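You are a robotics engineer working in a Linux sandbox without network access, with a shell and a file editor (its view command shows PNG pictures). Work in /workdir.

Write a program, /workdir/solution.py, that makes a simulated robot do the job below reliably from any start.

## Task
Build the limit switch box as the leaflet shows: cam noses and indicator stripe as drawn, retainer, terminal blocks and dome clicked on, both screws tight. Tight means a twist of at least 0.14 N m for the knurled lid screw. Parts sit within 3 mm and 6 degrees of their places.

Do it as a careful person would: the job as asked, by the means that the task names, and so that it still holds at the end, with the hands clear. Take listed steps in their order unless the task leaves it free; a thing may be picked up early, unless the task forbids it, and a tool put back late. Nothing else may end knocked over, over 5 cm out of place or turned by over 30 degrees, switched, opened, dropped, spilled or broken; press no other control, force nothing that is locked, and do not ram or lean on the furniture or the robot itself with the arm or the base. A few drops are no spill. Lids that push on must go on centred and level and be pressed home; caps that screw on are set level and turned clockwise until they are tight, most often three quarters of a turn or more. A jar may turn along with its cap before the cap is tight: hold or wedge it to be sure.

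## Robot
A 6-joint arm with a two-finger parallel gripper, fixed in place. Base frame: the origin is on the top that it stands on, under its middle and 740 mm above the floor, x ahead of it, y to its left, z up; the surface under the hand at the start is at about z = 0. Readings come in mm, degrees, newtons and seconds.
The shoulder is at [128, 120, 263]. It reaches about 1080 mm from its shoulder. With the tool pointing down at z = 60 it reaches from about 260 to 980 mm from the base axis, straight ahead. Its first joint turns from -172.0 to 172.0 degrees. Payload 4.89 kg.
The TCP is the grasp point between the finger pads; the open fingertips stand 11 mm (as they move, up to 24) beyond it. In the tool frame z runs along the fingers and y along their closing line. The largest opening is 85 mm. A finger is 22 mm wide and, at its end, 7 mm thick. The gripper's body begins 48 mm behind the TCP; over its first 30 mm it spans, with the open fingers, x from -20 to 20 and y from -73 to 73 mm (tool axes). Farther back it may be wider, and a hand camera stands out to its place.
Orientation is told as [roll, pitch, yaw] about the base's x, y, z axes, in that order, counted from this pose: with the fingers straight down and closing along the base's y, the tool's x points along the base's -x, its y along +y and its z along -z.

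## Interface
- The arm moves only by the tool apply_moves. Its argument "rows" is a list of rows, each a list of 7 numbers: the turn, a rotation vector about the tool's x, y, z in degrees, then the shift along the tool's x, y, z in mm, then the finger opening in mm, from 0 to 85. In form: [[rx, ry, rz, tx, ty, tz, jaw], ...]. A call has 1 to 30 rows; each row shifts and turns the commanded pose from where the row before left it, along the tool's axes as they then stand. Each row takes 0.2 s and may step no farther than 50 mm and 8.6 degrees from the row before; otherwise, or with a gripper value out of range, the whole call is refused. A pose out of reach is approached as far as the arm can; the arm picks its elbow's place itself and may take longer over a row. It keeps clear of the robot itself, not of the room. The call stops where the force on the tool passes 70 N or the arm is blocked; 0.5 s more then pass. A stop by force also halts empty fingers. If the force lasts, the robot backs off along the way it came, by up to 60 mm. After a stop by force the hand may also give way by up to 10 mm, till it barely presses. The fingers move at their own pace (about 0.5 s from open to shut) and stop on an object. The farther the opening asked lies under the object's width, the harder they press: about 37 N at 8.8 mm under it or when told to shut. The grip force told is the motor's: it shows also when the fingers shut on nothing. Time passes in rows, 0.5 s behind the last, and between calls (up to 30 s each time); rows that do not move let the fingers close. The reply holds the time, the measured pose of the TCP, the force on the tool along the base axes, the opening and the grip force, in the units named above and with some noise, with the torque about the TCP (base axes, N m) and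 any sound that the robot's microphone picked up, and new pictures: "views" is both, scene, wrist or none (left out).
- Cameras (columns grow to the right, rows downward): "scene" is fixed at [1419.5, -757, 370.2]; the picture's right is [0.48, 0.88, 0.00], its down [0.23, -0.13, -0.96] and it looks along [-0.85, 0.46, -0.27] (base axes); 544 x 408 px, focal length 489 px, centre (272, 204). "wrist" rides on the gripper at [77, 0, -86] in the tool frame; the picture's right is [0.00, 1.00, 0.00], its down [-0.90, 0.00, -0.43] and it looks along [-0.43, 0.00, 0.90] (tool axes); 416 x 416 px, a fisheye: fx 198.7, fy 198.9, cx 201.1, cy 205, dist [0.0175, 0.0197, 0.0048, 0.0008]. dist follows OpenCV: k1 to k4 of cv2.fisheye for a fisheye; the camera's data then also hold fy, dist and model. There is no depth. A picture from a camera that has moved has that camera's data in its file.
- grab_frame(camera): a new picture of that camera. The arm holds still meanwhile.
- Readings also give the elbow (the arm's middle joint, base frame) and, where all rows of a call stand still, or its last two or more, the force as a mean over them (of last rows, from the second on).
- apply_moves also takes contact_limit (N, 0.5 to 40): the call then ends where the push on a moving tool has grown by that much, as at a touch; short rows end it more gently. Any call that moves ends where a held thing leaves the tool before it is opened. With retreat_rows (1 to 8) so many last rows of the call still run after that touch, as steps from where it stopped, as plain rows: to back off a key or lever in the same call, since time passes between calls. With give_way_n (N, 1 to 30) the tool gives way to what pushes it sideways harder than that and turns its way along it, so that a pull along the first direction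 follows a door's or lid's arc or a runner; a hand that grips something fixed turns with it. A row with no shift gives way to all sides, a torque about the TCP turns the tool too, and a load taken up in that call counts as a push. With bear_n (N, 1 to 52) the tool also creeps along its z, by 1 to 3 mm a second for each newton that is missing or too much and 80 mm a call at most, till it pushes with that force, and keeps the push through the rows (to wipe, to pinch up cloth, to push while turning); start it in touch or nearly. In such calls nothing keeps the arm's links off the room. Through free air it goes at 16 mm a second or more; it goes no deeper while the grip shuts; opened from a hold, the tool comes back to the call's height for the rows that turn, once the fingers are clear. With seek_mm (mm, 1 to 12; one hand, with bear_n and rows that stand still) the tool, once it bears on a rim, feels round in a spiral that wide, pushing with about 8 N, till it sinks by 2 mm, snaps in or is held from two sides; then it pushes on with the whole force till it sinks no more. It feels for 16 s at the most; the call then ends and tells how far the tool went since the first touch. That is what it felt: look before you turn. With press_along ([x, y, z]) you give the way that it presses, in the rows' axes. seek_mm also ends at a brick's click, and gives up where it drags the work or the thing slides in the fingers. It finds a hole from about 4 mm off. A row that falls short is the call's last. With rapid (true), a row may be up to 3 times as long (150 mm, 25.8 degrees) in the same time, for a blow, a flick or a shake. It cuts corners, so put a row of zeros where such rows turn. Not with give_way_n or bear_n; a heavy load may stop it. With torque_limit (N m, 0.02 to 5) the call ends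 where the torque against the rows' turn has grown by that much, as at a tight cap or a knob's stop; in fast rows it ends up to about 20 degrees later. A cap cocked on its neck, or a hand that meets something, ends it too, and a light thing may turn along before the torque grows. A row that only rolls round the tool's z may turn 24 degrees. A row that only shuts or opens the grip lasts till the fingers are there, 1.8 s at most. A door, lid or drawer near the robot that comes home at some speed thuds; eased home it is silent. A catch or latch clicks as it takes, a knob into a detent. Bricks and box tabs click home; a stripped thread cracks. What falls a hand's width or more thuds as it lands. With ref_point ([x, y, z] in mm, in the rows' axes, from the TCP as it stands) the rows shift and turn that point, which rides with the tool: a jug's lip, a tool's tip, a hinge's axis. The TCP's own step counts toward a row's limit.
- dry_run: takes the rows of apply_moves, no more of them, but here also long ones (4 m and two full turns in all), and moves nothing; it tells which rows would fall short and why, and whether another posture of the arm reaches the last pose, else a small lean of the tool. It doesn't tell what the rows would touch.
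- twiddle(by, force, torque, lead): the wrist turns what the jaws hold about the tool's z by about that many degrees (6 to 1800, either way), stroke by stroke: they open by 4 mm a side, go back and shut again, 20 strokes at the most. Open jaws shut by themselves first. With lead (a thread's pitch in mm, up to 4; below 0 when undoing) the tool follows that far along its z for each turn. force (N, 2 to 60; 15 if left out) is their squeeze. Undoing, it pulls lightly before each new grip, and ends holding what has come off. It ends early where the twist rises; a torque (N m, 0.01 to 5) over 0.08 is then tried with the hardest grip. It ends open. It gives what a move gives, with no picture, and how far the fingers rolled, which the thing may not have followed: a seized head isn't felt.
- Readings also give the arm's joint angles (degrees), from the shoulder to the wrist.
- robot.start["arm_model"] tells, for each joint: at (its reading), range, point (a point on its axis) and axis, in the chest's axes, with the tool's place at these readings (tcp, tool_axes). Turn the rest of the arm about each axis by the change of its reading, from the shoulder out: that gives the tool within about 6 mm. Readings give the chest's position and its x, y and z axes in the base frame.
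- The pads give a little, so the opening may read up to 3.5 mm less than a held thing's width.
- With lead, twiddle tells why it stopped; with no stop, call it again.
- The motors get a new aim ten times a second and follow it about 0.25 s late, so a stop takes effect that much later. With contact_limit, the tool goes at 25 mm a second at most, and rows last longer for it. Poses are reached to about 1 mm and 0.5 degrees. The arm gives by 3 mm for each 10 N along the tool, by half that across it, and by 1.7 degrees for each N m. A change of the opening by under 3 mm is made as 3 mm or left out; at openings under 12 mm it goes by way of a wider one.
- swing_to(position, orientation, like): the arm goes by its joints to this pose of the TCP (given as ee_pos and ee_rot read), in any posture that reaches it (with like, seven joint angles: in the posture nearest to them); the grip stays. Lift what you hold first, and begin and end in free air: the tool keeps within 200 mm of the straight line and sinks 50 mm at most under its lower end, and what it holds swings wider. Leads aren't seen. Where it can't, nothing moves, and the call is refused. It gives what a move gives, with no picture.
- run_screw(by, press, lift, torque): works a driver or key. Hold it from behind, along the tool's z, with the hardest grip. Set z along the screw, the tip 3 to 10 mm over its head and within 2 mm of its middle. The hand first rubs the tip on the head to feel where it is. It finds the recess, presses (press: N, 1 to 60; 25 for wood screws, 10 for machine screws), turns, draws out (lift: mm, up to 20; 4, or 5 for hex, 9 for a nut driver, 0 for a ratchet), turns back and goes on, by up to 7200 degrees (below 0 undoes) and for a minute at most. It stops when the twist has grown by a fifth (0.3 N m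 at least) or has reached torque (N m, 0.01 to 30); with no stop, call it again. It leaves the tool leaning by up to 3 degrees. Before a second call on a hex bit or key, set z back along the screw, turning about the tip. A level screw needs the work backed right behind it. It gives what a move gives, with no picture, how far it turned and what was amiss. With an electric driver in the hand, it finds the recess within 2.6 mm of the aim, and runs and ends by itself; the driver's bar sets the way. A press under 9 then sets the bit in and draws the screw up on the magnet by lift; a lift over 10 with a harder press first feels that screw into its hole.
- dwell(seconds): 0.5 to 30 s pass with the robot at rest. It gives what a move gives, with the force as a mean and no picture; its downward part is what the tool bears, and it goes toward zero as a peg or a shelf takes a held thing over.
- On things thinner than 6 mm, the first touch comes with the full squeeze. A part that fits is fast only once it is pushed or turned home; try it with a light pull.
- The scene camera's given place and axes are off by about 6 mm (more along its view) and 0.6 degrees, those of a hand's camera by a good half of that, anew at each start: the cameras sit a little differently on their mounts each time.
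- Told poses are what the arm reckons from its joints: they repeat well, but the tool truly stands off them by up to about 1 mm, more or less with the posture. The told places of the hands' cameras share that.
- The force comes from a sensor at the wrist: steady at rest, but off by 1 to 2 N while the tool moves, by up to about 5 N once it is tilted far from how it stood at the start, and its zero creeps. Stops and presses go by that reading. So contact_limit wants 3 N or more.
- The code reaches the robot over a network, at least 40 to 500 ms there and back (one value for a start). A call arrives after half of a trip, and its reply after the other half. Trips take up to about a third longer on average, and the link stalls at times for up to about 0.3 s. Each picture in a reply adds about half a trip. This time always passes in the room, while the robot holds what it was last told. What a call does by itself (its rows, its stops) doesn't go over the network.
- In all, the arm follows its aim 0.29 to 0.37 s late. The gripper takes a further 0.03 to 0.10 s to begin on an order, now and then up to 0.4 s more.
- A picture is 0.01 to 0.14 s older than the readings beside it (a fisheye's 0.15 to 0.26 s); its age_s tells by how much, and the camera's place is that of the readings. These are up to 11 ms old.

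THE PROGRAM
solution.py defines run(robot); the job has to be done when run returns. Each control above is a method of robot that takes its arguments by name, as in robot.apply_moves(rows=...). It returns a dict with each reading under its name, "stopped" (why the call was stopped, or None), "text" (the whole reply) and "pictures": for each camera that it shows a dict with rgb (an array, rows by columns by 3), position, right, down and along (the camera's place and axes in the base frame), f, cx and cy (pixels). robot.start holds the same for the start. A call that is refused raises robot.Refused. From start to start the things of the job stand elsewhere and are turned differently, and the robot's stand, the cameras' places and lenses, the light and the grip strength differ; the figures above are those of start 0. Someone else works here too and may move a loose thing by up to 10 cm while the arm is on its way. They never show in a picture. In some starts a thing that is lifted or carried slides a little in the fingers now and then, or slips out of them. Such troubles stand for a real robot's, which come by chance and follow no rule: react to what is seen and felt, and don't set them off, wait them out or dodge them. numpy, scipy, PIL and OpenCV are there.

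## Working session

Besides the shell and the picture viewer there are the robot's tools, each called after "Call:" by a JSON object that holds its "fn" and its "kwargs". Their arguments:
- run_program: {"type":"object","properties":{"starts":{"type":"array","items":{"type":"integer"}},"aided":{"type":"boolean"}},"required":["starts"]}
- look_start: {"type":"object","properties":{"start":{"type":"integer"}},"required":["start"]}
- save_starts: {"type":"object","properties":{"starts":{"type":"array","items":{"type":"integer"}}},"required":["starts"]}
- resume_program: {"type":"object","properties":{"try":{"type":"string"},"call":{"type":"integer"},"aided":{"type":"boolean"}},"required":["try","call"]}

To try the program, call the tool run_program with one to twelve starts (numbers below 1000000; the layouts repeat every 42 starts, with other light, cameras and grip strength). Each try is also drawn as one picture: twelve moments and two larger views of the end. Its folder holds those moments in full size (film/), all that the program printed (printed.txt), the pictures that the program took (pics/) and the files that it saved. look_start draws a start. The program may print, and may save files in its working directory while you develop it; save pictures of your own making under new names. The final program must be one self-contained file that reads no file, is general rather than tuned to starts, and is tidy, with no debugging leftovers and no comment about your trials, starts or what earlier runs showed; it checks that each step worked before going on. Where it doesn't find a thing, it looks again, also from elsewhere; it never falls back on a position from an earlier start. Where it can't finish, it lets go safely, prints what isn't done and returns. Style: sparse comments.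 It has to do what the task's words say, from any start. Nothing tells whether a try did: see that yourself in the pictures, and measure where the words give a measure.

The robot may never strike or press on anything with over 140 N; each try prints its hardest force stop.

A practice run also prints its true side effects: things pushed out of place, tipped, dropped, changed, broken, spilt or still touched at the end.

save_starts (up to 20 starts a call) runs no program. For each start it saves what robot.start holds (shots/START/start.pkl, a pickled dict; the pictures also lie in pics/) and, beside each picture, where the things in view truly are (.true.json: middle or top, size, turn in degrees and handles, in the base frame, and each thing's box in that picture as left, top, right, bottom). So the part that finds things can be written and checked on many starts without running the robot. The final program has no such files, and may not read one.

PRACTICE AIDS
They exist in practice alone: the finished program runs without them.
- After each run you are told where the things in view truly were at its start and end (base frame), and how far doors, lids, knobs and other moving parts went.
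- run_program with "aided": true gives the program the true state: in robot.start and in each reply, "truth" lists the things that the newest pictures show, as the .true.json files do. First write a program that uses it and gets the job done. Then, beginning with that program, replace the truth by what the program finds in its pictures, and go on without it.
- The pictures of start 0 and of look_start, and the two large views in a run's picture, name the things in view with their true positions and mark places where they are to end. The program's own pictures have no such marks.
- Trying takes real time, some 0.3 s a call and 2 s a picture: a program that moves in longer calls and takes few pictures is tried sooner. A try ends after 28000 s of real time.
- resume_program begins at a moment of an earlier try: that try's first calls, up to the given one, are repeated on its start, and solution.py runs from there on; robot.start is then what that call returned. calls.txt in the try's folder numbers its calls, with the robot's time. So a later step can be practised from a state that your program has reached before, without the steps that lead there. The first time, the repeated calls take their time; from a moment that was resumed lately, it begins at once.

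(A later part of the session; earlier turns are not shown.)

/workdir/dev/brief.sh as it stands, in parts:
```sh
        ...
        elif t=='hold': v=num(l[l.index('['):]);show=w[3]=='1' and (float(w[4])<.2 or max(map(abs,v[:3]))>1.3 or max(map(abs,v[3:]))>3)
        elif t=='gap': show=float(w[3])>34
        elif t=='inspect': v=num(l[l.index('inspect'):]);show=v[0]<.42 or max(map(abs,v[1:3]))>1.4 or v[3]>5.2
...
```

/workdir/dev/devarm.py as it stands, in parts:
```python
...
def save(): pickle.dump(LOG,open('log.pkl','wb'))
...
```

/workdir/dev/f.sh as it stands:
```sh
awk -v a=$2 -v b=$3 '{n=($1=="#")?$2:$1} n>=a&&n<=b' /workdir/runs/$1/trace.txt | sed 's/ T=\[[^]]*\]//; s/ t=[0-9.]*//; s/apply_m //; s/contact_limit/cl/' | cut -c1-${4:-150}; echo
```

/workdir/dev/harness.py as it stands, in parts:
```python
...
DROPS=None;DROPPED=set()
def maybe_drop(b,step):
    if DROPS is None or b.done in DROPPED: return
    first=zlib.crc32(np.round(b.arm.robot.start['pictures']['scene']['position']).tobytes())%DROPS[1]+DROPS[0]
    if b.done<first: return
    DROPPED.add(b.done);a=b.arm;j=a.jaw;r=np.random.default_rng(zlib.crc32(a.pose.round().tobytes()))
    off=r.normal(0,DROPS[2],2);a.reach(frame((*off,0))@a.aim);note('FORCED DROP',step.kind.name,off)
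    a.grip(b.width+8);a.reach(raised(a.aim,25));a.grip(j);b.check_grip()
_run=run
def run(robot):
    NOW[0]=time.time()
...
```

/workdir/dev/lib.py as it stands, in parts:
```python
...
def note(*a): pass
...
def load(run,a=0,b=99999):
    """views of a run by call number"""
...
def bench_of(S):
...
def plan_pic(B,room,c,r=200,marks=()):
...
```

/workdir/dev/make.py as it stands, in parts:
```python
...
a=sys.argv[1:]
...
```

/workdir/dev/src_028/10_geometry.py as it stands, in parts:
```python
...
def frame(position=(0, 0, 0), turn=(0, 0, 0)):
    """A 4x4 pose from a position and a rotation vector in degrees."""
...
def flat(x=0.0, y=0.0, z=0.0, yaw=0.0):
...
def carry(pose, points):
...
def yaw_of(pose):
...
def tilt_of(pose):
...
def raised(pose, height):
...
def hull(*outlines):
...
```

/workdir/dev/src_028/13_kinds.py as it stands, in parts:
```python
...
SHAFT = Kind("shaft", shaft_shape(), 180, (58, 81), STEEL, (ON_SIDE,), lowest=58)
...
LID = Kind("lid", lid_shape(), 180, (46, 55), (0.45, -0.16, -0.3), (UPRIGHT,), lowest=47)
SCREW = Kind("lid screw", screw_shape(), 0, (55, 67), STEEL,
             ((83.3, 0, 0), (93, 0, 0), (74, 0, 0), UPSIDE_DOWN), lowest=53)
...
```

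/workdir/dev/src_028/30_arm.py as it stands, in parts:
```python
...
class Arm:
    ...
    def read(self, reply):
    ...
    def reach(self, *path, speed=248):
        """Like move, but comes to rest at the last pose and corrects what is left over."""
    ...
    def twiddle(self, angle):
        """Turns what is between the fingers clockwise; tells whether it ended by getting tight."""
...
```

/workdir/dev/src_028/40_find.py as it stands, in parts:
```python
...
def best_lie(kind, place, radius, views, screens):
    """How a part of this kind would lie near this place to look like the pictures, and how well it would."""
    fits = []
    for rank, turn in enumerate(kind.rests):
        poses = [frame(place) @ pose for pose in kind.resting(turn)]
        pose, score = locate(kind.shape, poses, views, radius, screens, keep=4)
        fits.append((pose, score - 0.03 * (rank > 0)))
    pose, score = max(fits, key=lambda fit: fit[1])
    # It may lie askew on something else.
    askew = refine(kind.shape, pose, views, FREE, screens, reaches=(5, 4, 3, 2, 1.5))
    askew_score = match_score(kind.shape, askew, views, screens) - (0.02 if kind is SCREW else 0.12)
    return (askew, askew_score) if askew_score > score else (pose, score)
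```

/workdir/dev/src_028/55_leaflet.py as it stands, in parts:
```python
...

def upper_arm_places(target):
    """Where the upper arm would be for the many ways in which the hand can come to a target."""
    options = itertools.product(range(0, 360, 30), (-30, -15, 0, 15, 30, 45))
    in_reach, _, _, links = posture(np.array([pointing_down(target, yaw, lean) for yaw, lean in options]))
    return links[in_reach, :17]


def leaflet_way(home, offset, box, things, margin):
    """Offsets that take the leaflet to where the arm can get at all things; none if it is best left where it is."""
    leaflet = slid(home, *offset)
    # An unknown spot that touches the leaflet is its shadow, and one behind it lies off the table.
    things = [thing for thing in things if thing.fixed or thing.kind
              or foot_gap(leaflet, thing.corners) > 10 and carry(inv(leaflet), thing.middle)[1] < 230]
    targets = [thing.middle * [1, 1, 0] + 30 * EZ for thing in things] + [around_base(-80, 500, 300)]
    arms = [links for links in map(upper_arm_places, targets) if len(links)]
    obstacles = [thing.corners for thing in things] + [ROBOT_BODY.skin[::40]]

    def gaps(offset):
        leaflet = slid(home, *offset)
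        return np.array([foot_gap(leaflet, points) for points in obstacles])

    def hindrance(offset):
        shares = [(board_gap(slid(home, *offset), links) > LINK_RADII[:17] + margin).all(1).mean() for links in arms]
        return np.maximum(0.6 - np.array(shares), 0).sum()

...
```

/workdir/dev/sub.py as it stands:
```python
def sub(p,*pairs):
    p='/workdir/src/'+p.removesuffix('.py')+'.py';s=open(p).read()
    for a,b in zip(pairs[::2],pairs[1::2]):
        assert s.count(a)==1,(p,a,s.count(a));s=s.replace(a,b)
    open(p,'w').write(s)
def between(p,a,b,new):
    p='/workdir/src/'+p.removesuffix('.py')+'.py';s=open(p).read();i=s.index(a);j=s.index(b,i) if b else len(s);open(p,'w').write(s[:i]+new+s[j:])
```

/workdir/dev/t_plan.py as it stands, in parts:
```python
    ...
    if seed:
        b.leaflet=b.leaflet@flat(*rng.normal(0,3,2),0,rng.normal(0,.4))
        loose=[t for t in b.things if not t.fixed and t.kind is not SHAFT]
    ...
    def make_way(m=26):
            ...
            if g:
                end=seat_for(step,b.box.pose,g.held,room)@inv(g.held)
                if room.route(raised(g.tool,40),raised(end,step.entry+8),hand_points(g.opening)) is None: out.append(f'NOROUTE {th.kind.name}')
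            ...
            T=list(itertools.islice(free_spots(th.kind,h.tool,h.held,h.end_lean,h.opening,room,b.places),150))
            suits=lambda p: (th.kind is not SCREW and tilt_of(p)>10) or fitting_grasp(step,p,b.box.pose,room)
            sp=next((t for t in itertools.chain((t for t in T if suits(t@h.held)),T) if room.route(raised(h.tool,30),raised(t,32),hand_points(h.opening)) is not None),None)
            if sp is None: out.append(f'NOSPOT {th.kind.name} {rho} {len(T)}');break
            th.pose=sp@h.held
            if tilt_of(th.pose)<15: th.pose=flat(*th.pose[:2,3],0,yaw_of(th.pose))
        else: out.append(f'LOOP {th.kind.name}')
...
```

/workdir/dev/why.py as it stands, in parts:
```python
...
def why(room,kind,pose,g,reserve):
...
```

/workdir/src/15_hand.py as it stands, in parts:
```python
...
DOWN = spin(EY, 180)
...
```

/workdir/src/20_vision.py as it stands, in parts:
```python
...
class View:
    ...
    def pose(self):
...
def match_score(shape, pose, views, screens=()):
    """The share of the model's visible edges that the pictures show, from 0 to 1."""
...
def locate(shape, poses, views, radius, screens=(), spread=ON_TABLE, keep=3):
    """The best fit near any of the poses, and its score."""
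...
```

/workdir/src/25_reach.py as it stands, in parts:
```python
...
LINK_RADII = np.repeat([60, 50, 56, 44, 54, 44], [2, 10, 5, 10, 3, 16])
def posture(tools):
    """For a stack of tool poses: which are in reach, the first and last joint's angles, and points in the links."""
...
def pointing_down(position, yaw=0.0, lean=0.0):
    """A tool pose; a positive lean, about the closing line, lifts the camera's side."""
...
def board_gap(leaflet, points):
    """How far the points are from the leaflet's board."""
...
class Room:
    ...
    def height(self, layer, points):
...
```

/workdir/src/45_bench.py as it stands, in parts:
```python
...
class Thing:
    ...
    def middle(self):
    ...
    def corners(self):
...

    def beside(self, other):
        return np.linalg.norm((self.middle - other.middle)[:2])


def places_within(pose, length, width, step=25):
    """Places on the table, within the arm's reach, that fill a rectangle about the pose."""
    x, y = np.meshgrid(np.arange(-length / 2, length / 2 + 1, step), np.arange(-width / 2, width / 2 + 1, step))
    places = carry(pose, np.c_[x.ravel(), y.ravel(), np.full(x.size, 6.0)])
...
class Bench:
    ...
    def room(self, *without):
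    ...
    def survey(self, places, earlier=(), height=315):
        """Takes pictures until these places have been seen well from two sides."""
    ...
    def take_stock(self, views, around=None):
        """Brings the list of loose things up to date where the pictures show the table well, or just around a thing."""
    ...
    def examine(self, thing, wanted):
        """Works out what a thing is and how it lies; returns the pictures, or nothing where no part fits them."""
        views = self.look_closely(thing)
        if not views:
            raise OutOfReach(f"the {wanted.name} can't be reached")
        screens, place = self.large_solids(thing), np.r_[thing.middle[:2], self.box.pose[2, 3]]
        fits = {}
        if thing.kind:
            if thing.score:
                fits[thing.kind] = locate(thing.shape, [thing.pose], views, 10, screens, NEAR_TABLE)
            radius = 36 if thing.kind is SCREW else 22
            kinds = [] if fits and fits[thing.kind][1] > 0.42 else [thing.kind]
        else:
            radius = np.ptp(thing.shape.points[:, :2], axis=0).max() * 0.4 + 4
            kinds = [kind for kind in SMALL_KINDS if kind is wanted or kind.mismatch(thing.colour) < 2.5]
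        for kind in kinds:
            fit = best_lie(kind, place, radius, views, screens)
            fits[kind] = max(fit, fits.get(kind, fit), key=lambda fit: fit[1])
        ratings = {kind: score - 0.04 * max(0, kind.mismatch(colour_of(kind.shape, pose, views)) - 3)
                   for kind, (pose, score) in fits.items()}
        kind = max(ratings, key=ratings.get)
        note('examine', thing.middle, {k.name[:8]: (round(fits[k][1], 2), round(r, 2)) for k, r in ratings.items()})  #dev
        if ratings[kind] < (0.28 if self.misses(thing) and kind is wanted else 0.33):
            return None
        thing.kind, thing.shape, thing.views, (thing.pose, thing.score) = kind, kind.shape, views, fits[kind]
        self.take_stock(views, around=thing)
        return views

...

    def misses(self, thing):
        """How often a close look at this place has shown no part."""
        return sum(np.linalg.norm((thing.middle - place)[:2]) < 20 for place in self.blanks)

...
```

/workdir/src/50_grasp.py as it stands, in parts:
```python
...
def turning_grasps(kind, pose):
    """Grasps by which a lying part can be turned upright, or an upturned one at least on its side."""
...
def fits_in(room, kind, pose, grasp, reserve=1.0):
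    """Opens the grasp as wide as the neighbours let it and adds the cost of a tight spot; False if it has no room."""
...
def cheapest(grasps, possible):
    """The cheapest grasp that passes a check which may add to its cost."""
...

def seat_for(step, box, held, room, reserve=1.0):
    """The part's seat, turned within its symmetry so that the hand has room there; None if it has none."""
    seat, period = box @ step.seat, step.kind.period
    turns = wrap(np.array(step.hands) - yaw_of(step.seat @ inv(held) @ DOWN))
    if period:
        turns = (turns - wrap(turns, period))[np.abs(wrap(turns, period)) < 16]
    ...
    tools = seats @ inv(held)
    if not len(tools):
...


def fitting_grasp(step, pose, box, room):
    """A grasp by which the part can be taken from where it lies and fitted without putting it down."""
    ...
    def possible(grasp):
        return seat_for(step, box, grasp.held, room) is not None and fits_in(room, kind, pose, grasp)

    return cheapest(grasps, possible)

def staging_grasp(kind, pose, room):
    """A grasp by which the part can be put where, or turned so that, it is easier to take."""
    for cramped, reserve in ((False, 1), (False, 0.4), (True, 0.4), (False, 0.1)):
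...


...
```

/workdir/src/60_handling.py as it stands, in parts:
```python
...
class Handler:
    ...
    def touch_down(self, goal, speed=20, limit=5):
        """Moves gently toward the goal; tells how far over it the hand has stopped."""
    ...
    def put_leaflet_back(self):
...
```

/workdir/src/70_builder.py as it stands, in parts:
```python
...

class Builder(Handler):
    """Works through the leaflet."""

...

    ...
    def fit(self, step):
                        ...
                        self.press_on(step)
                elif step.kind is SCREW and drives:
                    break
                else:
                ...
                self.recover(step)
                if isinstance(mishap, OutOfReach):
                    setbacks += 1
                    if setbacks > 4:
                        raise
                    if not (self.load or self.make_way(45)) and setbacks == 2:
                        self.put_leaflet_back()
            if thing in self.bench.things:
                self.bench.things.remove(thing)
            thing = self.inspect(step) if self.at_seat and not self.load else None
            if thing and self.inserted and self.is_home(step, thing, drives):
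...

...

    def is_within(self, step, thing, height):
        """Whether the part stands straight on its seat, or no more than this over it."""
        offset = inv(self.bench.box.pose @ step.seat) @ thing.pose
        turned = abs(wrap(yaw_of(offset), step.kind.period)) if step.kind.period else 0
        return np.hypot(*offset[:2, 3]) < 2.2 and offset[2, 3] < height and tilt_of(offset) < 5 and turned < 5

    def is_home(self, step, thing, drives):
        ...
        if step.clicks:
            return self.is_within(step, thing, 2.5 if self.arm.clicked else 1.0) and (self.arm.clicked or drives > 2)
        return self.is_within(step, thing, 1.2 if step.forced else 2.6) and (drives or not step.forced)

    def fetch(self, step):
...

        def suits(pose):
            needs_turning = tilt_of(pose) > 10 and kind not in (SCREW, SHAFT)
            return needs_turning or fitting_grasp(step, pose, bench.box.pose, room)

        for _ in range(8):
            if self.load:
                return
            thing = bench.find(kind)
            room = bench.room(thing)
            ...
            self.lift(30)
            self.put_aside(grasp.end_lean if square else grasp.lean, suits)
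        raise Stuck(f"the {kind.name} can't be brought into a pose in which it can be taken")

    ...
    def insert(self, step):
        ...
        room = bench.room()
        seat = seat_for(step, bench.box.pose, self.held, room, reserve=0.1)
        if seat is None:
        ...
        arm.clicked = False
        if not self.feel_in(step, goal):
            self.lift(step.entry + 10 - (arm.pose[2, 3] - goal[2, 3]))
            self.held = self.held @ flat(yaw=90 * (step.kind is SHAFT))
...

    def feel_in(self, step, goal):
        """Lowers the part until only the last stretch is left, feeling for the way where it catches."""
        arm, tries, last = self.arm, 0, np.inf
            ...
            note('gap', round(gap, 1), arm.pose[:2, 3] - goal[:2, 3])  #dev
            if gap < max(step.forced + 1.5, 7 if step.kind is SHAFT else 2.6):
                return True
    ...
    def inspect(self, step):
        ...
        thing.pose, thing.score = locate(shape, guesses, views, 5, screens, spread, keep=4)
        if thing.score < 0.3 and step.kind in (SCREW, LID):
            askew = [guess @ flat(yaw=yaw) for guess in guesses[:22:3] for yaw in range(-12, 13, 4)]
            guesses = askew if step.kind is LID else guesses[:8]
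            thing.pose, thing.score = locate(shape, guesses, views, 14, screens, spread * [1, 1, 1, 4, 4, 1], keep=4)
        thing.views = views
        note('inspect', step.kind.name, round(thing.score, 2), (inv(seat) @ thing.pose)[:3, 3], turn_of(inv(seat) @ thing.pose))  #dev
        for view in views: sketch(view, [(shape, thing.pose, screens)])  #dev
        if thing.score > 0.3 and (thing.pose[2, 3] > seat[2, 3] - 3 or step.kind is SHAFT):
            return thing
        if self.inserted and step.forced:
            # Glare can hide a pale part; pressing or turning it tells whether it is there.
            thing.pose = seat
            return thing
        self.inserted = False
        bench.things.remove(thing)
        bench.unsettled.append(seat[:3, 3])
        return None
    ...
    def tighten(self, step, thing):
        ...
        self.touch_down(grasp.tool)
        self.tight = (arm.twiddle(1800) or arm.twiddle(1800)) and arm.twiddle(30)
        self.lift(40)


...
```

View /workdir/v/a.jpg

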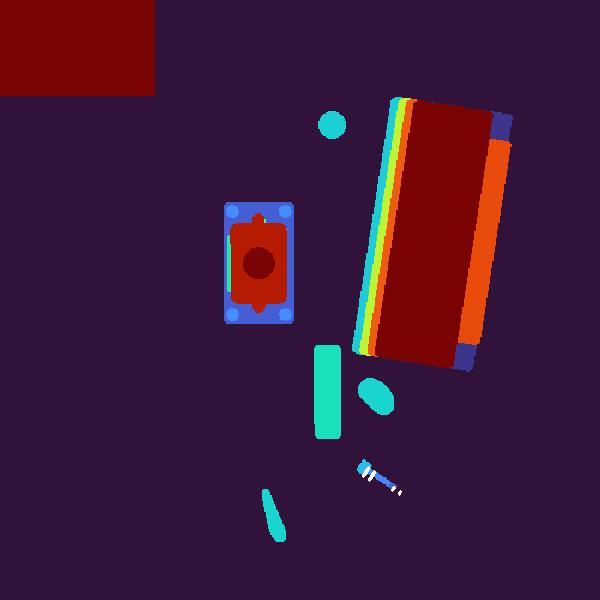

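```bash
cd /workdir && grep "^#" runs/032_start357/trace.txt | grep -v " pre \| closed \| examine" | cut -c1-150 | head -40;  sh dev/f.sh 032_start357 1 22 150 | grep -v pic; cat > /tmp/z.py <<'EOF'
exec(open('/workdir/dev/lib.py').read());exec(open('/workdir/dev/why.py').read())
V,S=load('032_start357',551,553)
B=bench_of(S[0]);room=B.room();print(B.box.pose[:3,3],yaw_of(B.box.pose),B.leaflet[:2,3],yaw_of(B.leaflet),S[0]['trail'],[t.kind.name for t in B.things if t.kind])
for h in (0,90,180,270):
    T=np.array([raised(pointing_down(B.box.pose[:3,3],yaw_of(B.box.pose)+h),z) for z in (45,70)]);r,f,l,links=posture(T);print(h,r,f,l,(board_gap(room.leaflet,links)-LINK_RADII).min(1),(links[...,2]-room.height(room.wide,links)-LINK_RADII)[:,5:].min(1))
Image.fromarray(plan_pic(B,room,[500,100],560,[])).save('/workdir/v/a.jpg')
EOF
python3 /tmp/z.py
```

```text
# 25 large [ 451.  -104.5] 2 [0.18, 0.15, 0.76]
# 25 large [514.4 123.1] 1 [0.56, 0.34, 0.48]
# 27 large [583.8 360. ] 2 [0.1, 0.39, 0.11]
# 43 way []
# 58 update [544.2 324.1  -0.5] [-0.9  1.1 -0.2]
# 58 update [544.2 324.1   3.5] [-0.9  1.1 -0.2]
# 58 update [449.5 -98.    0.2] [0.7 2.7 0.8]
# 58 way []
# 58 CHECKPOINT 0 t 126.0 real 142 cpu 15
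# 63 found bush [751.2 419.9  -0.9] -4 0 0.59
# 63 staging 0 0 0 35
# 77 found bush [749.4 211.5  -1. ] 1 0 0.58
# 77 staging 0 0 0 35
# 91 found bush [748.7 212.2  -0.8] 0 0 0.56
# 91 staging 0 0 0 35
# 105 found bush [749.1 212.1  -0.8] 0 0 0.57
# 105 staging 0 0 0 35
# 119 found bush [748.4 212.3  -0.7] 0 0 0.55
# 119 staging 0 0 0 35
# 133 found bush [749.5 212.2  -1. ] 1 0 0.6
# 133 staging 0 0 0 35
# 147 found bush [749.2 211.4  -0.8] 0 0 0.56
# 147 staging 0 0 0 35
# 161 found bush [749.1 211.7  -1. ] -1 0 0.55
# 161 staging 0 0 0 35
# 171 TROUBLE Traceback (most recent call last):
1 {n:3, j:85} p=[245.9, 513.2, 400.2] r=[0.0, 0.0, 0.0] F=[-0.2, 0.0, -1.0] o=85.3 g=0.0 
2 {n:10, j:85} p=[231.6, 490.4, 490.0] r=[-0.3, -0.1, 55.8] F=[-0.2, -0.19, -0.74] o=85.3 g=0.1 
4 {n:18, j:85} p=[231.6, 490.6, 490.1] r=[0.0, 0.0, 175.8] F=[-0.58, -0.12, -0.83] o=85.3 g=0.0 
6 {n:30, j:85} p=[231.6, 490.7, 490.1] r=[-0.1, -0.2, -64.4] F=[-0.4, 0.3, -1.2] o=85.3 g=0.1 
7 {n:3, j:85} p=[231.6, 490.7, 490.1] r=[-0.1, -0.2, -64.4] F=[-0.34, 0.23, -1.21] o=85.3 g=0.1 
9 {n:8, j:85} p=[387.6, 350.9, 560.0] r=[-0.1, 0.0, -29.3] F=[-0.13, -0.59, -0.72] o=85.3 g=0.0 
11 {n:18, j:85} p=[387.5, 351.2, 560.2] r=[0.2, -0.1, 90.9] F=[-0.21, 0.36, -0.47] o=85.3 g=0.1 
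13 {n:16, j:85} p=[387.5, 351.4, 559.7] r=[-0.2, -0.2, -169.3] F=[-0.13, -0.32, -0.64] o=85.3 g=0.0 
15 {n:13, j:85} p=[142.9, 353.2, 598.9] r=[0.1, 0.1, 117.6] F=[0.0, 0.4, -0.8] o=85.3 g=0.0 out of reach, approached as far as the arm can: row 10 (ro
17 {n:19, j:85} p=[142.5, 353.0, 598.8] r=[0.2, 0.1, 102.8] F=[0.2, 0.0, -0.7] o=85.3 g=0.1 out of reach, approached as far as the arm can: row 3 (row
19 {n:29, j:85} p=[142.5, 353.0, 598.8] r=[0.2, 0.1, 102.8] F=[0.5, 0.1, -0.9] o=85.3 g=0.0 out of reach, approached as far as the arm can: row 1 (row
21 {n:21, j:85} p=[430.4, 75.1, 315.6] r=[-0.2, -0.1, 81.5] F=[0.53, -0.15, -1.03] o=85.3 g=0.0 
22 {n:4, j:85} p=[430.0, 73.7, 314.8] r=[-0.2, -0.1, 81.5] F=[-0.24, -0.22, -0.22] o=85.3 g=0.2 

[508.47 127.23  -0.94] 45.04400492573992 [308.41 284.19] 43.95656816248859 [(0, 0, 0)] ['shaft', 'lid']
0 [ True  True] [-0.87 -0.87] [-45.91 -45.91] [21.7 21.7] [104. 129.]
90 [ True  True] [-0.87 -0.87] [-135.91 -135.91] [21.7 21.7] [104. 129.]
180 [ True  True] [-0.87 -0.87] [134.09 134.09] [21.7 21.7] [104. 129.]
270 [ True  True] [-0.87 -0.87] [44.09 44.09] [21.7 21.7] [104. 129.]
```

View /workdir/runs/032_start357/film.png

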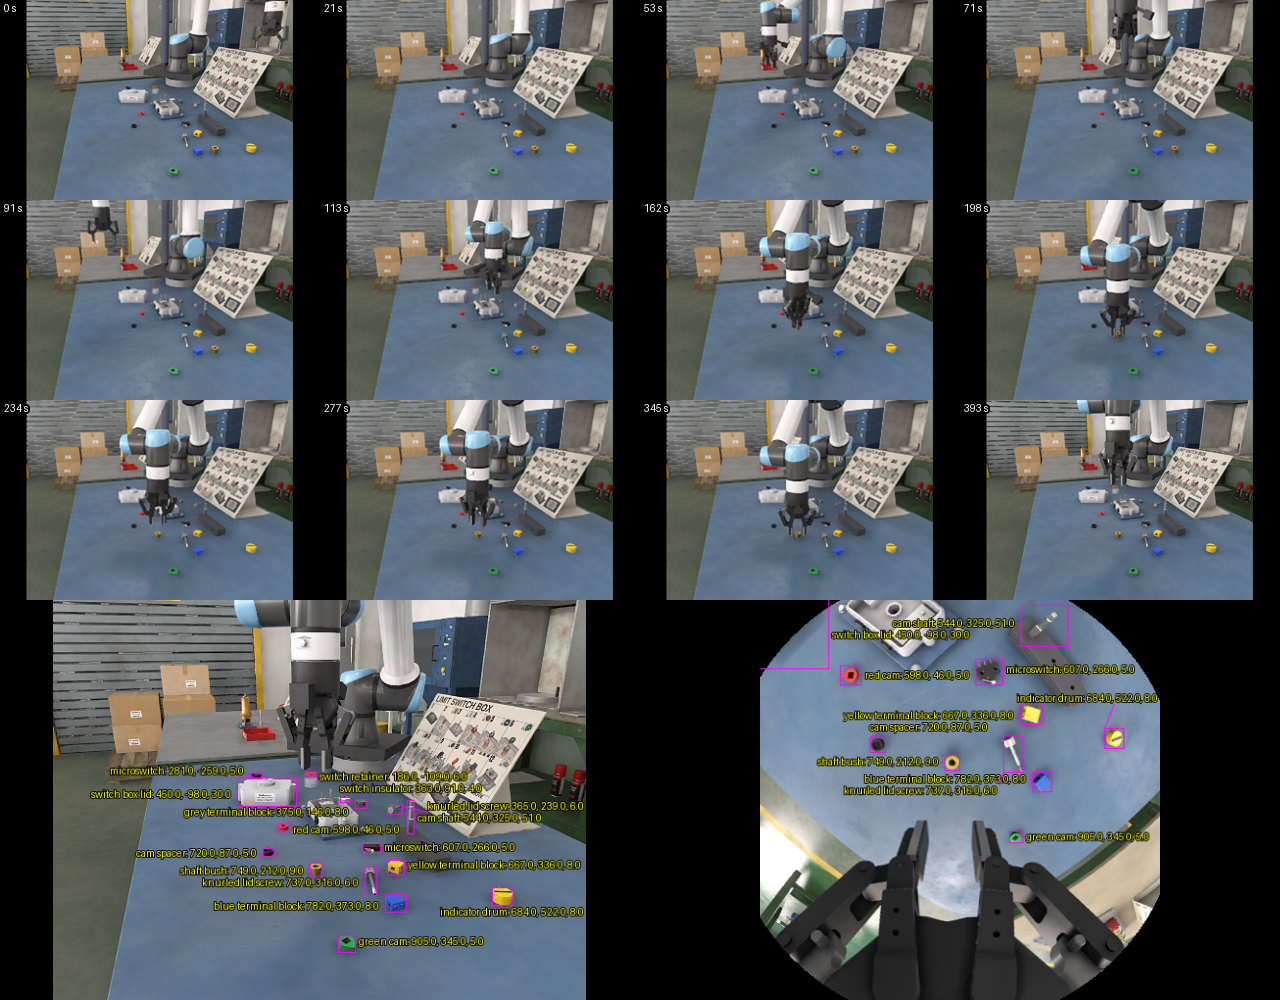

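```bash
cd /workdir && cat > /tmp/e3.py <<'EOF'
exec(open('/workdir/dev/sub.py').read())
sub('40_find',
'''    askew_score = match_score(kind.shape, askew, views, screens) - (0.02 if kind is SCREW else 0.12)
''',
'''    propped = (carry(askew, kind.shape.points) - carry(pose, kind.shape.points))[:, 2].max() > 5
    askew_score = match_score(kind.shape, askew, views, screens) - (0.02 if kind is SCREW and propped else 0.12)
''')
sub('45_bench',
'''    def beside(self, other):
        return np.linalg.norm((self.middle - other.middle)[:2])
''',
'''    def beside(self, other):
        return np.linalg.norm((self.middle - other.middle)[:2])

    def covers(self, other):
        outline = hull(self.corners[:, :2]).astype(np.float32)
        return cv2.pointPolygonTest(outline, other.middle[:2].tolist(), True) > -3
''',
'''        self.take_stock(views, around=thing)
''',
'''        self.things = [other for other in self.things if other is thing or other.is_large or not thing.covers(other)]
        self.take_stock(views, around=thing)
''',
'''    def misses(self, thing):
''',
'''    def start_afresh(self):
        """Forgets the small things, in case a false one is in the way, and looks for them anew."""
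        self.things = [thing for thing in self.things if thing.is_large]
        self.take_stock(self.survey(places_within(self.box.pose, 1080, 680)))

    def misses(self, thing):
''')
sub('50_grasp',
'''        return seat_for(step, box, grasp.held, room) is not None and fits_in(room, kind, pose, grasp)
''',
'''        return seat_for(step, box, grasp.held, room, 0.6) is not None and fits_in(room, kind, pose, grasp)
''',
'def seat_for(step, box, held, room, reserve=1.0):','def seat_for(step, box, held, room, reserve):')
sub('55_leaflet',
'''def upper_arm_places(target):
    """Where the upper arm would be for the many ways in which the hand can come to a target."""
    options = itertools.product(range(0, 360, 30), (-30, -15, 0, 15, 30, 45))
''',
'''def upper_arm_places(target, leans=(-30, -15, 0, 15, 30, 45)):
    """Where the upper arm would be for the many ways in which the hand can come to a target."""
    options = itertools.product(range(0, 360, 30), leans)
''',
'''    arms = [links for links in map(upper_arm_places, targets) if len(links)]
''',
'''    arms = [links for links in map(upper_arm_places, targets) if len(links)]
    arms += [upper_arm_places(seat, [0]) for seat in carry(box, [(-60, 0, 70), (0, 0, 40), (60, 0, 50)])]
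''')
sub('70_builder',
'''                elif step.kind is SCREW and drives:
''',
'''                elif step.kind is SCREW and drives and self.inserted:
''',
'''                    if not (self.load or self.make_way(45)) and setbacks == 2:
                        self.put_leaflet_back()
''',
'''                    if not (self.load or self.make_way(45)):
                        self.bench.start_afresh() if setbacks % 2 else self.put_leaflet_back()
''',
'np.hypot(*offset[:2, 3]) < 2.2 and','np.hypot(*offset[:2, 3]) < 3.5 and',
'''            return self.is_within(step, thing, 2.5 if self.arm.clicked else 1.0) and (self.arm.clicked or drives > 2)
        return self.is_within(step, thing, 1.2 if step.forced else 2.6) and (drives or not step.forced)
''',
'''            return self.is_within(step, thing, 4 if self.arm.clicked else 1.0) and (self.arm.clicked or drives > 2)
        if step.forced:
            return drives and self.is_within(step, thing, 1.2 if drives < 3 else 2.8)
        return self.is_within(step, thing, 4)
''',
'''        for _ in range(8):
            if self.load:
                return
''',
'''        for attempt in range(8):
            if self.load:
                return
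            if attempt == 4:
                self.make_way(45)
''',
'seat_for(step, bench.box.pose, self.held, room, reserve=0.1)','seat_for(step, bench.box.pose, self.held, room, 0.1)',
'''        if not self.feel_in(step, goal):
''',
'''        if not ((step.kind is not SCREW or self.find_hole(step, goal)) and self.feel_in(step, goal)):
''',
'''    def feel_in(self, step, goal):
''',
'''    def find_hole(self, step, goal):
        """Dabs the screw's tip round the goal until it drops into the lid; rubbing would turn it in the fingers."""
        for offset in DABS:
            aim = frame(carry(flat(yaw=yaw_of(goal @ DOWN)), (*offset, 0))) @ goal
            if offset != DABS[0]:
                self.arm.reach(raised(self.arm.aim, 3), raised(aim, step.entry + 3))
            left = self.touch_down(raised(aim, step.entry - 10), 12, 4)
            note('dab', offset, round(left, 1))  #dev
            if left < 4:
                return True
        return False

    def feel_in(self, step, goal):
''',
'7 if step.kind is SHAFT else 2.6):','7 if step.kind is SHAFT else 4):',
'''        if thing.score < 0.3 and step.kind in (SCREW, LID):
            askew = [guess @ flat(yaw=yaw) for guess in guesses[:22:3] for yaw in range(-12, 13, 4)]
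            guesses = askew if step.kind is LID else guesses[:8]
            thing.pose, thing.score = locate(shape, guesses, views, 14, screens, spread * [1, 1, 1, 4, 4, 1], keep=4)
''',
'''        if step.kind in (SCREW, LID) and (thing.score < 0.3 or not self.is_within(step, thing, step.entry)):
            askew = [guess @ flat(yaw=yaw) for guess in guesses[:22:3] for yaw in range(-12, 13, 4)]
            guesses = askew if step.kind is LID else guesses[:8]
            fit = locate(shape, guesses, views, 14, screens, spread * [1, 1, 1, 4, 4, 1], keep=4)
            thing.pose, thing.score = max((thing.pose, thing.score), fit, key=lambda fit: fit[1])
''',
'''        if thing.score > 0.3 and (thing.pose[2, 3] > seat[2, 3] - 3 or step.kind is SHAFT):
            return thing
        if self.inserted and step.forced:
            # Glare can hide a pale part; pressing or turning it tells whether it is there.
''',
'''        # A fit well under the seat has caught on the part below.
        if thing.score > 0.3 and (thing.pose[2, 3] > seat[2, 3] - 3 or step.kind in (SHAFT, SCREW)):
            return thing
        if self.inserted:
            # Glare can hide a part that the hand has just felt going home.
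''',
'''        self.inserted = False
        bench.things.remove(thing)
''',
'''        bench.things.remove(thing)
''',
'''        self.tight = (arm.twiddle(1800) or arm.twiddle(1800)) and arm.twiddle(30)
''',
'''        self.tight = (arm.twiddle(1800) or arm.twiddle(1800)) and arm.twiddle(30)
        self.inserted = arm.opening > grasp.width / 2
''',
'''class Builder(Handler):
''',
'''DABS = [(0, 0), (2, 0), (-2, 0), (1, 1.7), (-1, -1.7), (-1, 1.7), (1, -1.7), (3.8, 0), (-3.8, 0)]


class Builder(Handler):
''')
EOF
python3 /tmp/e3.py; python3 dev/make.py dev; sed -i 's/seat_for(step,b.box.pose,g.held,room)/seat_for(step,b.box.pose,g.held,room,.1)/; s/rng.normal(0,3,2),0,rng.normal(0,.4)/rng.normal(0,5,2),0,rng.normal(0,.6)/' dev/t_plan.py; sed -n 1,12p src/70_builder.py; (timeout 560 python3 dev/t_plan.py 21 $(seq 0 41) > /tmp/tp0.txt & timeout 560 python3 dev/t_plan.py 22 $(seq 0 41) > /tmp/tp1.txt; wait); cat /tmp/tp0.txt /tmp/tp1.txt
```

```text
# ---------------------------------------------------------------- building

DABS = [(0, 0), (2, 0), (-2, 0), (1, 1.7), (-1, -1.7), (-1, 1.7), (1, -1.7), (3.8, 0), (-3.8, 0)]


class Builder(Handler):
    """Works through the leaflet."""

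    def __init__(self, robot):
        arm = Arm(robot)
21 27 4s way(100,40,5) | LOOP yellow terminal block
```

```bash
cd /workdir && cat dev/make.py; cat > /tmp/t.py <<'EOF'
import sys,re
src=open('/workdir/dev/t_plan.py').read()
src=src.replace("            th.pose=sp@h.held\n","            th.pose=sp@h.held;print(th.kind.name,th.middle.round(),round(tilt_of(th.pose)),round(yaw_of(th.pose)),round(h.cost),h.lean,h.end_lean,len(T))\n")
sys.argv=['x','21','27'];exec(src)
EOF
python3 /tmp/t.py | tail -14
```

```text
"""make.py final | dev [stop] | resume RUN DONE [stop]"""
import sys,glob,pickle,re
src=''.join(open(f).read() for f in sorted(glob.glob('/workdir/src/*.py')))
a=sys.argv[1:]
if a[0]=='final':
    src=''.join(l for l in src.splitlines(True) if not l.rstrip().endswith('#dev'))
else:
    src+=open('/workdir/dev/harness.py').read();rest=a[1:]
    if a[0]=='resume':
        S=pickle.load(open(f'/workdir/runs/{a[1]}/log.pkl','rb'))['states'][int(a[2])];src+=f'STATE={S!r}\n';print('resume at call',S['call']);rest=a[3:]
    if rest: src+=f'STOP_AFTER[0]={rest[0]}\n'
import os
if a[0]!='final' and os.environ.get('DROPS'): src+=f"DROPS={os.environ['DROPS']}\n"
compile(src,'solution.py','exec');open('/workdir/solution.py','w').write(src)
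insulator [ 355. -510.    4.] 0 -180 24 8 8 150
blue terminal block [ 505. -210.   12.] 8 -130 58 -24 58.0 150
yellow terminal block [ 565. -210.    8.] 90 -180 244 16 16 150
yellow terminal block [ 565. -210.    8.] 90 170 240 0 0 150
yellow terminal block [ 565. -210.    7.] 90 170 240 0 0 150
yellow terminal block [ 565. -210.    7.] 90 170 240 0 0 150
yellow terminal block [ 565. -210.    7.] 90 170 240 0 0 150
yellow terminal block [ 565. -210.    7.] 90 170 240 0 0 150
grey terminal block [ 550. -540.   12.] 6 170 61 40 -44.0 150
lid screw [ 555. -544.    6.] 84 -130 234 0 0 150
lid screw [ 718. -351.    6.] 84 -150 234 0 0 150
21 27 4s way(100,40,5) | LOOP yellow terminal block
```

```bash
cd /workdir && cat > /tmp/e4.py <<'EOF'
exec(open('/workdir/dev/sub.py').read())
sub('70_builder',
'''        def suits(pose):
            needs_turning = tilt_of(pose) > 10 and kind not in (SCREW, SHAFT)
            return needs_turning or fitting_grasp(step, pose, bench.box.pose, room)

''','',
'''grasp.end_lean if square else grasp.lean, suits)''','''grasp.end_lean if square else grasp.lean,
                           lambda pose: leads_on(step, pose, bench.box.pose, room))''',
'''                if isinstance(mishap, OutOfReach):
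                    setbacks += 1
                    if setbacks > 4:
                        raise
                    if not (self.load or self.make_way(45)):
                        self.bench.start_afresh() if setbacks % 2 else self.put_leaflet_back()
''',
'''                if isinstance(mishap, OutOfReach):
                    setbacks += 1
                    if setbacks > 4:
                        raise
                    self.open_way(setbacks)
''',
'''    def is_within(self, step, thing, height):
''',
'''    def open_way(self, setbacks):
        """Tries one remedy after another for a part that the arm can't get at."""
        if self.load or self.make_way(45):
            return
        if setbacks == 2:
            self.put_leaflet_back()
        else:
            self.bench.start_afresh()

    def is_within(self, step, thing, height):
''')
sub('50_grasp',
'''def staging_grasp(kind, pose, room):
''',
'''def leads_on(step, pose, box, room):
    """Whether a part that is put down in this pose can next be fitted, or turned upright if it has to be."""
    kind = step.kind
    if tilt_of(pose) < 10 or kind in (SCREW, SHAFT):
        return fitting_grasp(step, pose, box, room)
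    return tilt_of(pose) < 20 or cheapest(turning_grasps(kind, pose), lambda grasp: fits_in(room, kind, pose, grasp))


def staging_grasp(kind, pose, room):
''')
s=open('/workdir/dev/t_plan.py').read()
s=s.replace("suits=lambda p: (th.kind is not SCREW and tilt_of(p)>10) or fitting_grasp(step,p,b.box.pose,room)","suits=lambda p: leads_on(step,p,b.box.pose,room)")
open('/workdir/dev/t_plan.py','w').write(s)
h=open('/workdir/dev/harness.py').read()
h=h.replace("def maybe_drop(b,step):\n","""SKEW=None;SKEWED=set()
def maybe_drop(b,step):
    if SKEW and step.kind is SCREW and b.done not in SKEWED:
        SKEWED.add(b.done);r=np.random.default_rng(zlib.crc32(b.arm.pose.round().tobytes()));b._skew=frame((*r.normal(0,SKEW,2),0));note('FORCED skew',b._skew[:2,3])
""")
h=h.replace("_run=run\n","""_fh=Builder.find_hole
def _find_hole(b,step,goal):
    s=b.__dict__.pop('_skew',None)
    if s is not None: goal=s@goal;b.arm.reach(raised(goal,step.entry+3))
    return _fh(b,step,goal)
Builder.find_hole=_find_hole
_run=run
""")
open('/workdir/dev/harness.py','w').write(h)
m=open('/workdir/dev/make.py').read()
m=m.replace("compile(src,","if a[0]!='final' and os.environ.get('SKEW'): src+=f\"SKEW={os.environ['SKEW']}\\n\"\ncompile(src,")
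open('/workdir/dev/make.py','w').write(m)
EOF
python3 /tmp/e4.py; sed -i "s/elif t=='gap': show/elif t=='dab': show=w[3]!='(0' or float(w[-1])>=4\n        elif t=='gap': show/" dev/brief.sh; SKEW=1.6 python3 dev/make.py dev; time (timeout 560 python3 dev/t_plan.py 21 $(seq 0 41) > /tmp/tp0.txt & timeout 560 python3 dev/t_plan.py 23 $(seq 0 41) > /tmp/tp1.txt; wait); cat /tmp/tp0.txt /tmp/tp1.txt
```

```text
21 27 4s way(100,40,5) | LOOP yellow terminal block
23 7 7s way(140,20,10) | drag red cam | back | way(140,20,10) | NONE red cam [ 975. -473.]
real	1m55.985s
user	3m42.116s
sys	0m0.623s
```

```bash
cd /workdir && cat > /tmp/t.py <<'EOF'
import sys,re
src=open('/workdir/dev/t_plan.py').read()
src=src.replace("            th.pose=sp@h.held\n","            th.pose=sp@h.held;print(th.kind.name,th.middle.round(),round(tilt_of(th.pose)),round(yaw_of(th.pose)),round(h.cost),h.lean,h.end_lean,len(T),bool(suits(th.pose)),len({tuple((t@h.held)[:2,3].round(-1)) for t in T}),b.leaflet[:2,3])\n")
sys.argv=['x']+sys.argv[1:];exec(src)
EOF
python3 /tmp/t.py 21 27 | tail -9;  python3 /tmp/t.py 23 7 | tail; cp /tmp/pl7.png v/a.png
```

```text
yellow terminal block [ 565. -210.    8.] 90 -170 240 0 0 150 True 76 [670.07 -95.66]
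yellow terminal block [ 565. -210.    8.] 90 -170 240 0 0 150 True 76 [670.07 -95.66]
yellow terminal block [ 565. -210.    8.] 90 -170 240 0 0 150 True 76 [670.07 -95.66]
yellow terminal block [ 565. -210.    8.] 90 -170 240 0 0 150 True 76 [670.07 -95.66]
yellow terminal block [ 565. -210.    8.] 90 -170 240 0 0 150 True 76 [670.07 -95.66]
grey terminal block [ 550. -540.   12.] 6 170 61 40 -44.0 150 True 50 [670.07 -95.66]
lid screw [ 555. -544.    6.] 84 -130 234 0 0 150 True 107 [670.07 -95.66]
lid screw [ 718. -351.    6.] 84 -150 234 0 0 150 True 112 [670.07 -95.66]
21 27 5s way(100,40,5) | LOOP yellow terminal block
Counter({'reach:span': 182}) [622.7  -84.58] 3.839473931552375
[(56, [758.0, -148.0])]
blue terminal block [ 565. -195.   12.] 8 130 58 -24 58.0 150 True 68 [622.7  -84.58]
yellow terminal block [ 565. -525.   12.] 8 150 58 -24 58.0 150 True 66 [622.7  -84.58]
grey terminal block [ 565. -195.   12.] 8 130 58 -24 58.0 150 True 67 [622.7  -84.58]
lid screw [ 277. -426.    6.] 84 150 234 0 0 150 True 76 [622.7  -84.58]
23 7 7s way(140,20,10) | drag red cam | back | way(140,20,10) | NONE red cam [ 975. -473.]
```

```bash
cd /workdir && cat > /tmp/e5.py <<'EOF'
exec(open('/workdir/dev/sub.py').read())
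sub('50_grasp',
'''    kind = step.kind
    if tilt_of(pose) < 10 or kind in (SCREW, SHAFT):
        return fitting_grasp(step, pose, box, room)
    return tilt_of(pose) < 20 or cheapest(turning_grasps(kind, pose), lambda grasp: fits_in(room, kind, pose, grasp))
''',
'''    kind, tilt = step.kind, tilt_of(pose)
    if tilt < 10 or kind in (SCREW, SHAFT):
        return fitting_grasp(step, pose, box, room)
    righting = [grasp for grasp in turning_grasps(kind, pose) if grasp.end_tilt < tilt / 1.5]
    return tilt < 20 or cheapest(righting, lambda grasp: fits_in(room, kind, pose, grasp))
''')
EOF
python3 /tmp/e5.py; SKEW=1.6 python3 dev/make.py dev; time (timeout 560 python3 dev/t_plan.py 21 $(seq 0 41) > /tmp/tp0.txt & timeout 560 python3 dev/t_plan.py 24 $(seq 0 41) > /tmp/tp1.txt; wait); cat /tmp/tp0.txt /tmp/tp1.txt
```

```text
real	2m17.133s
user	3m52.090s
sys	0m0.707s
```

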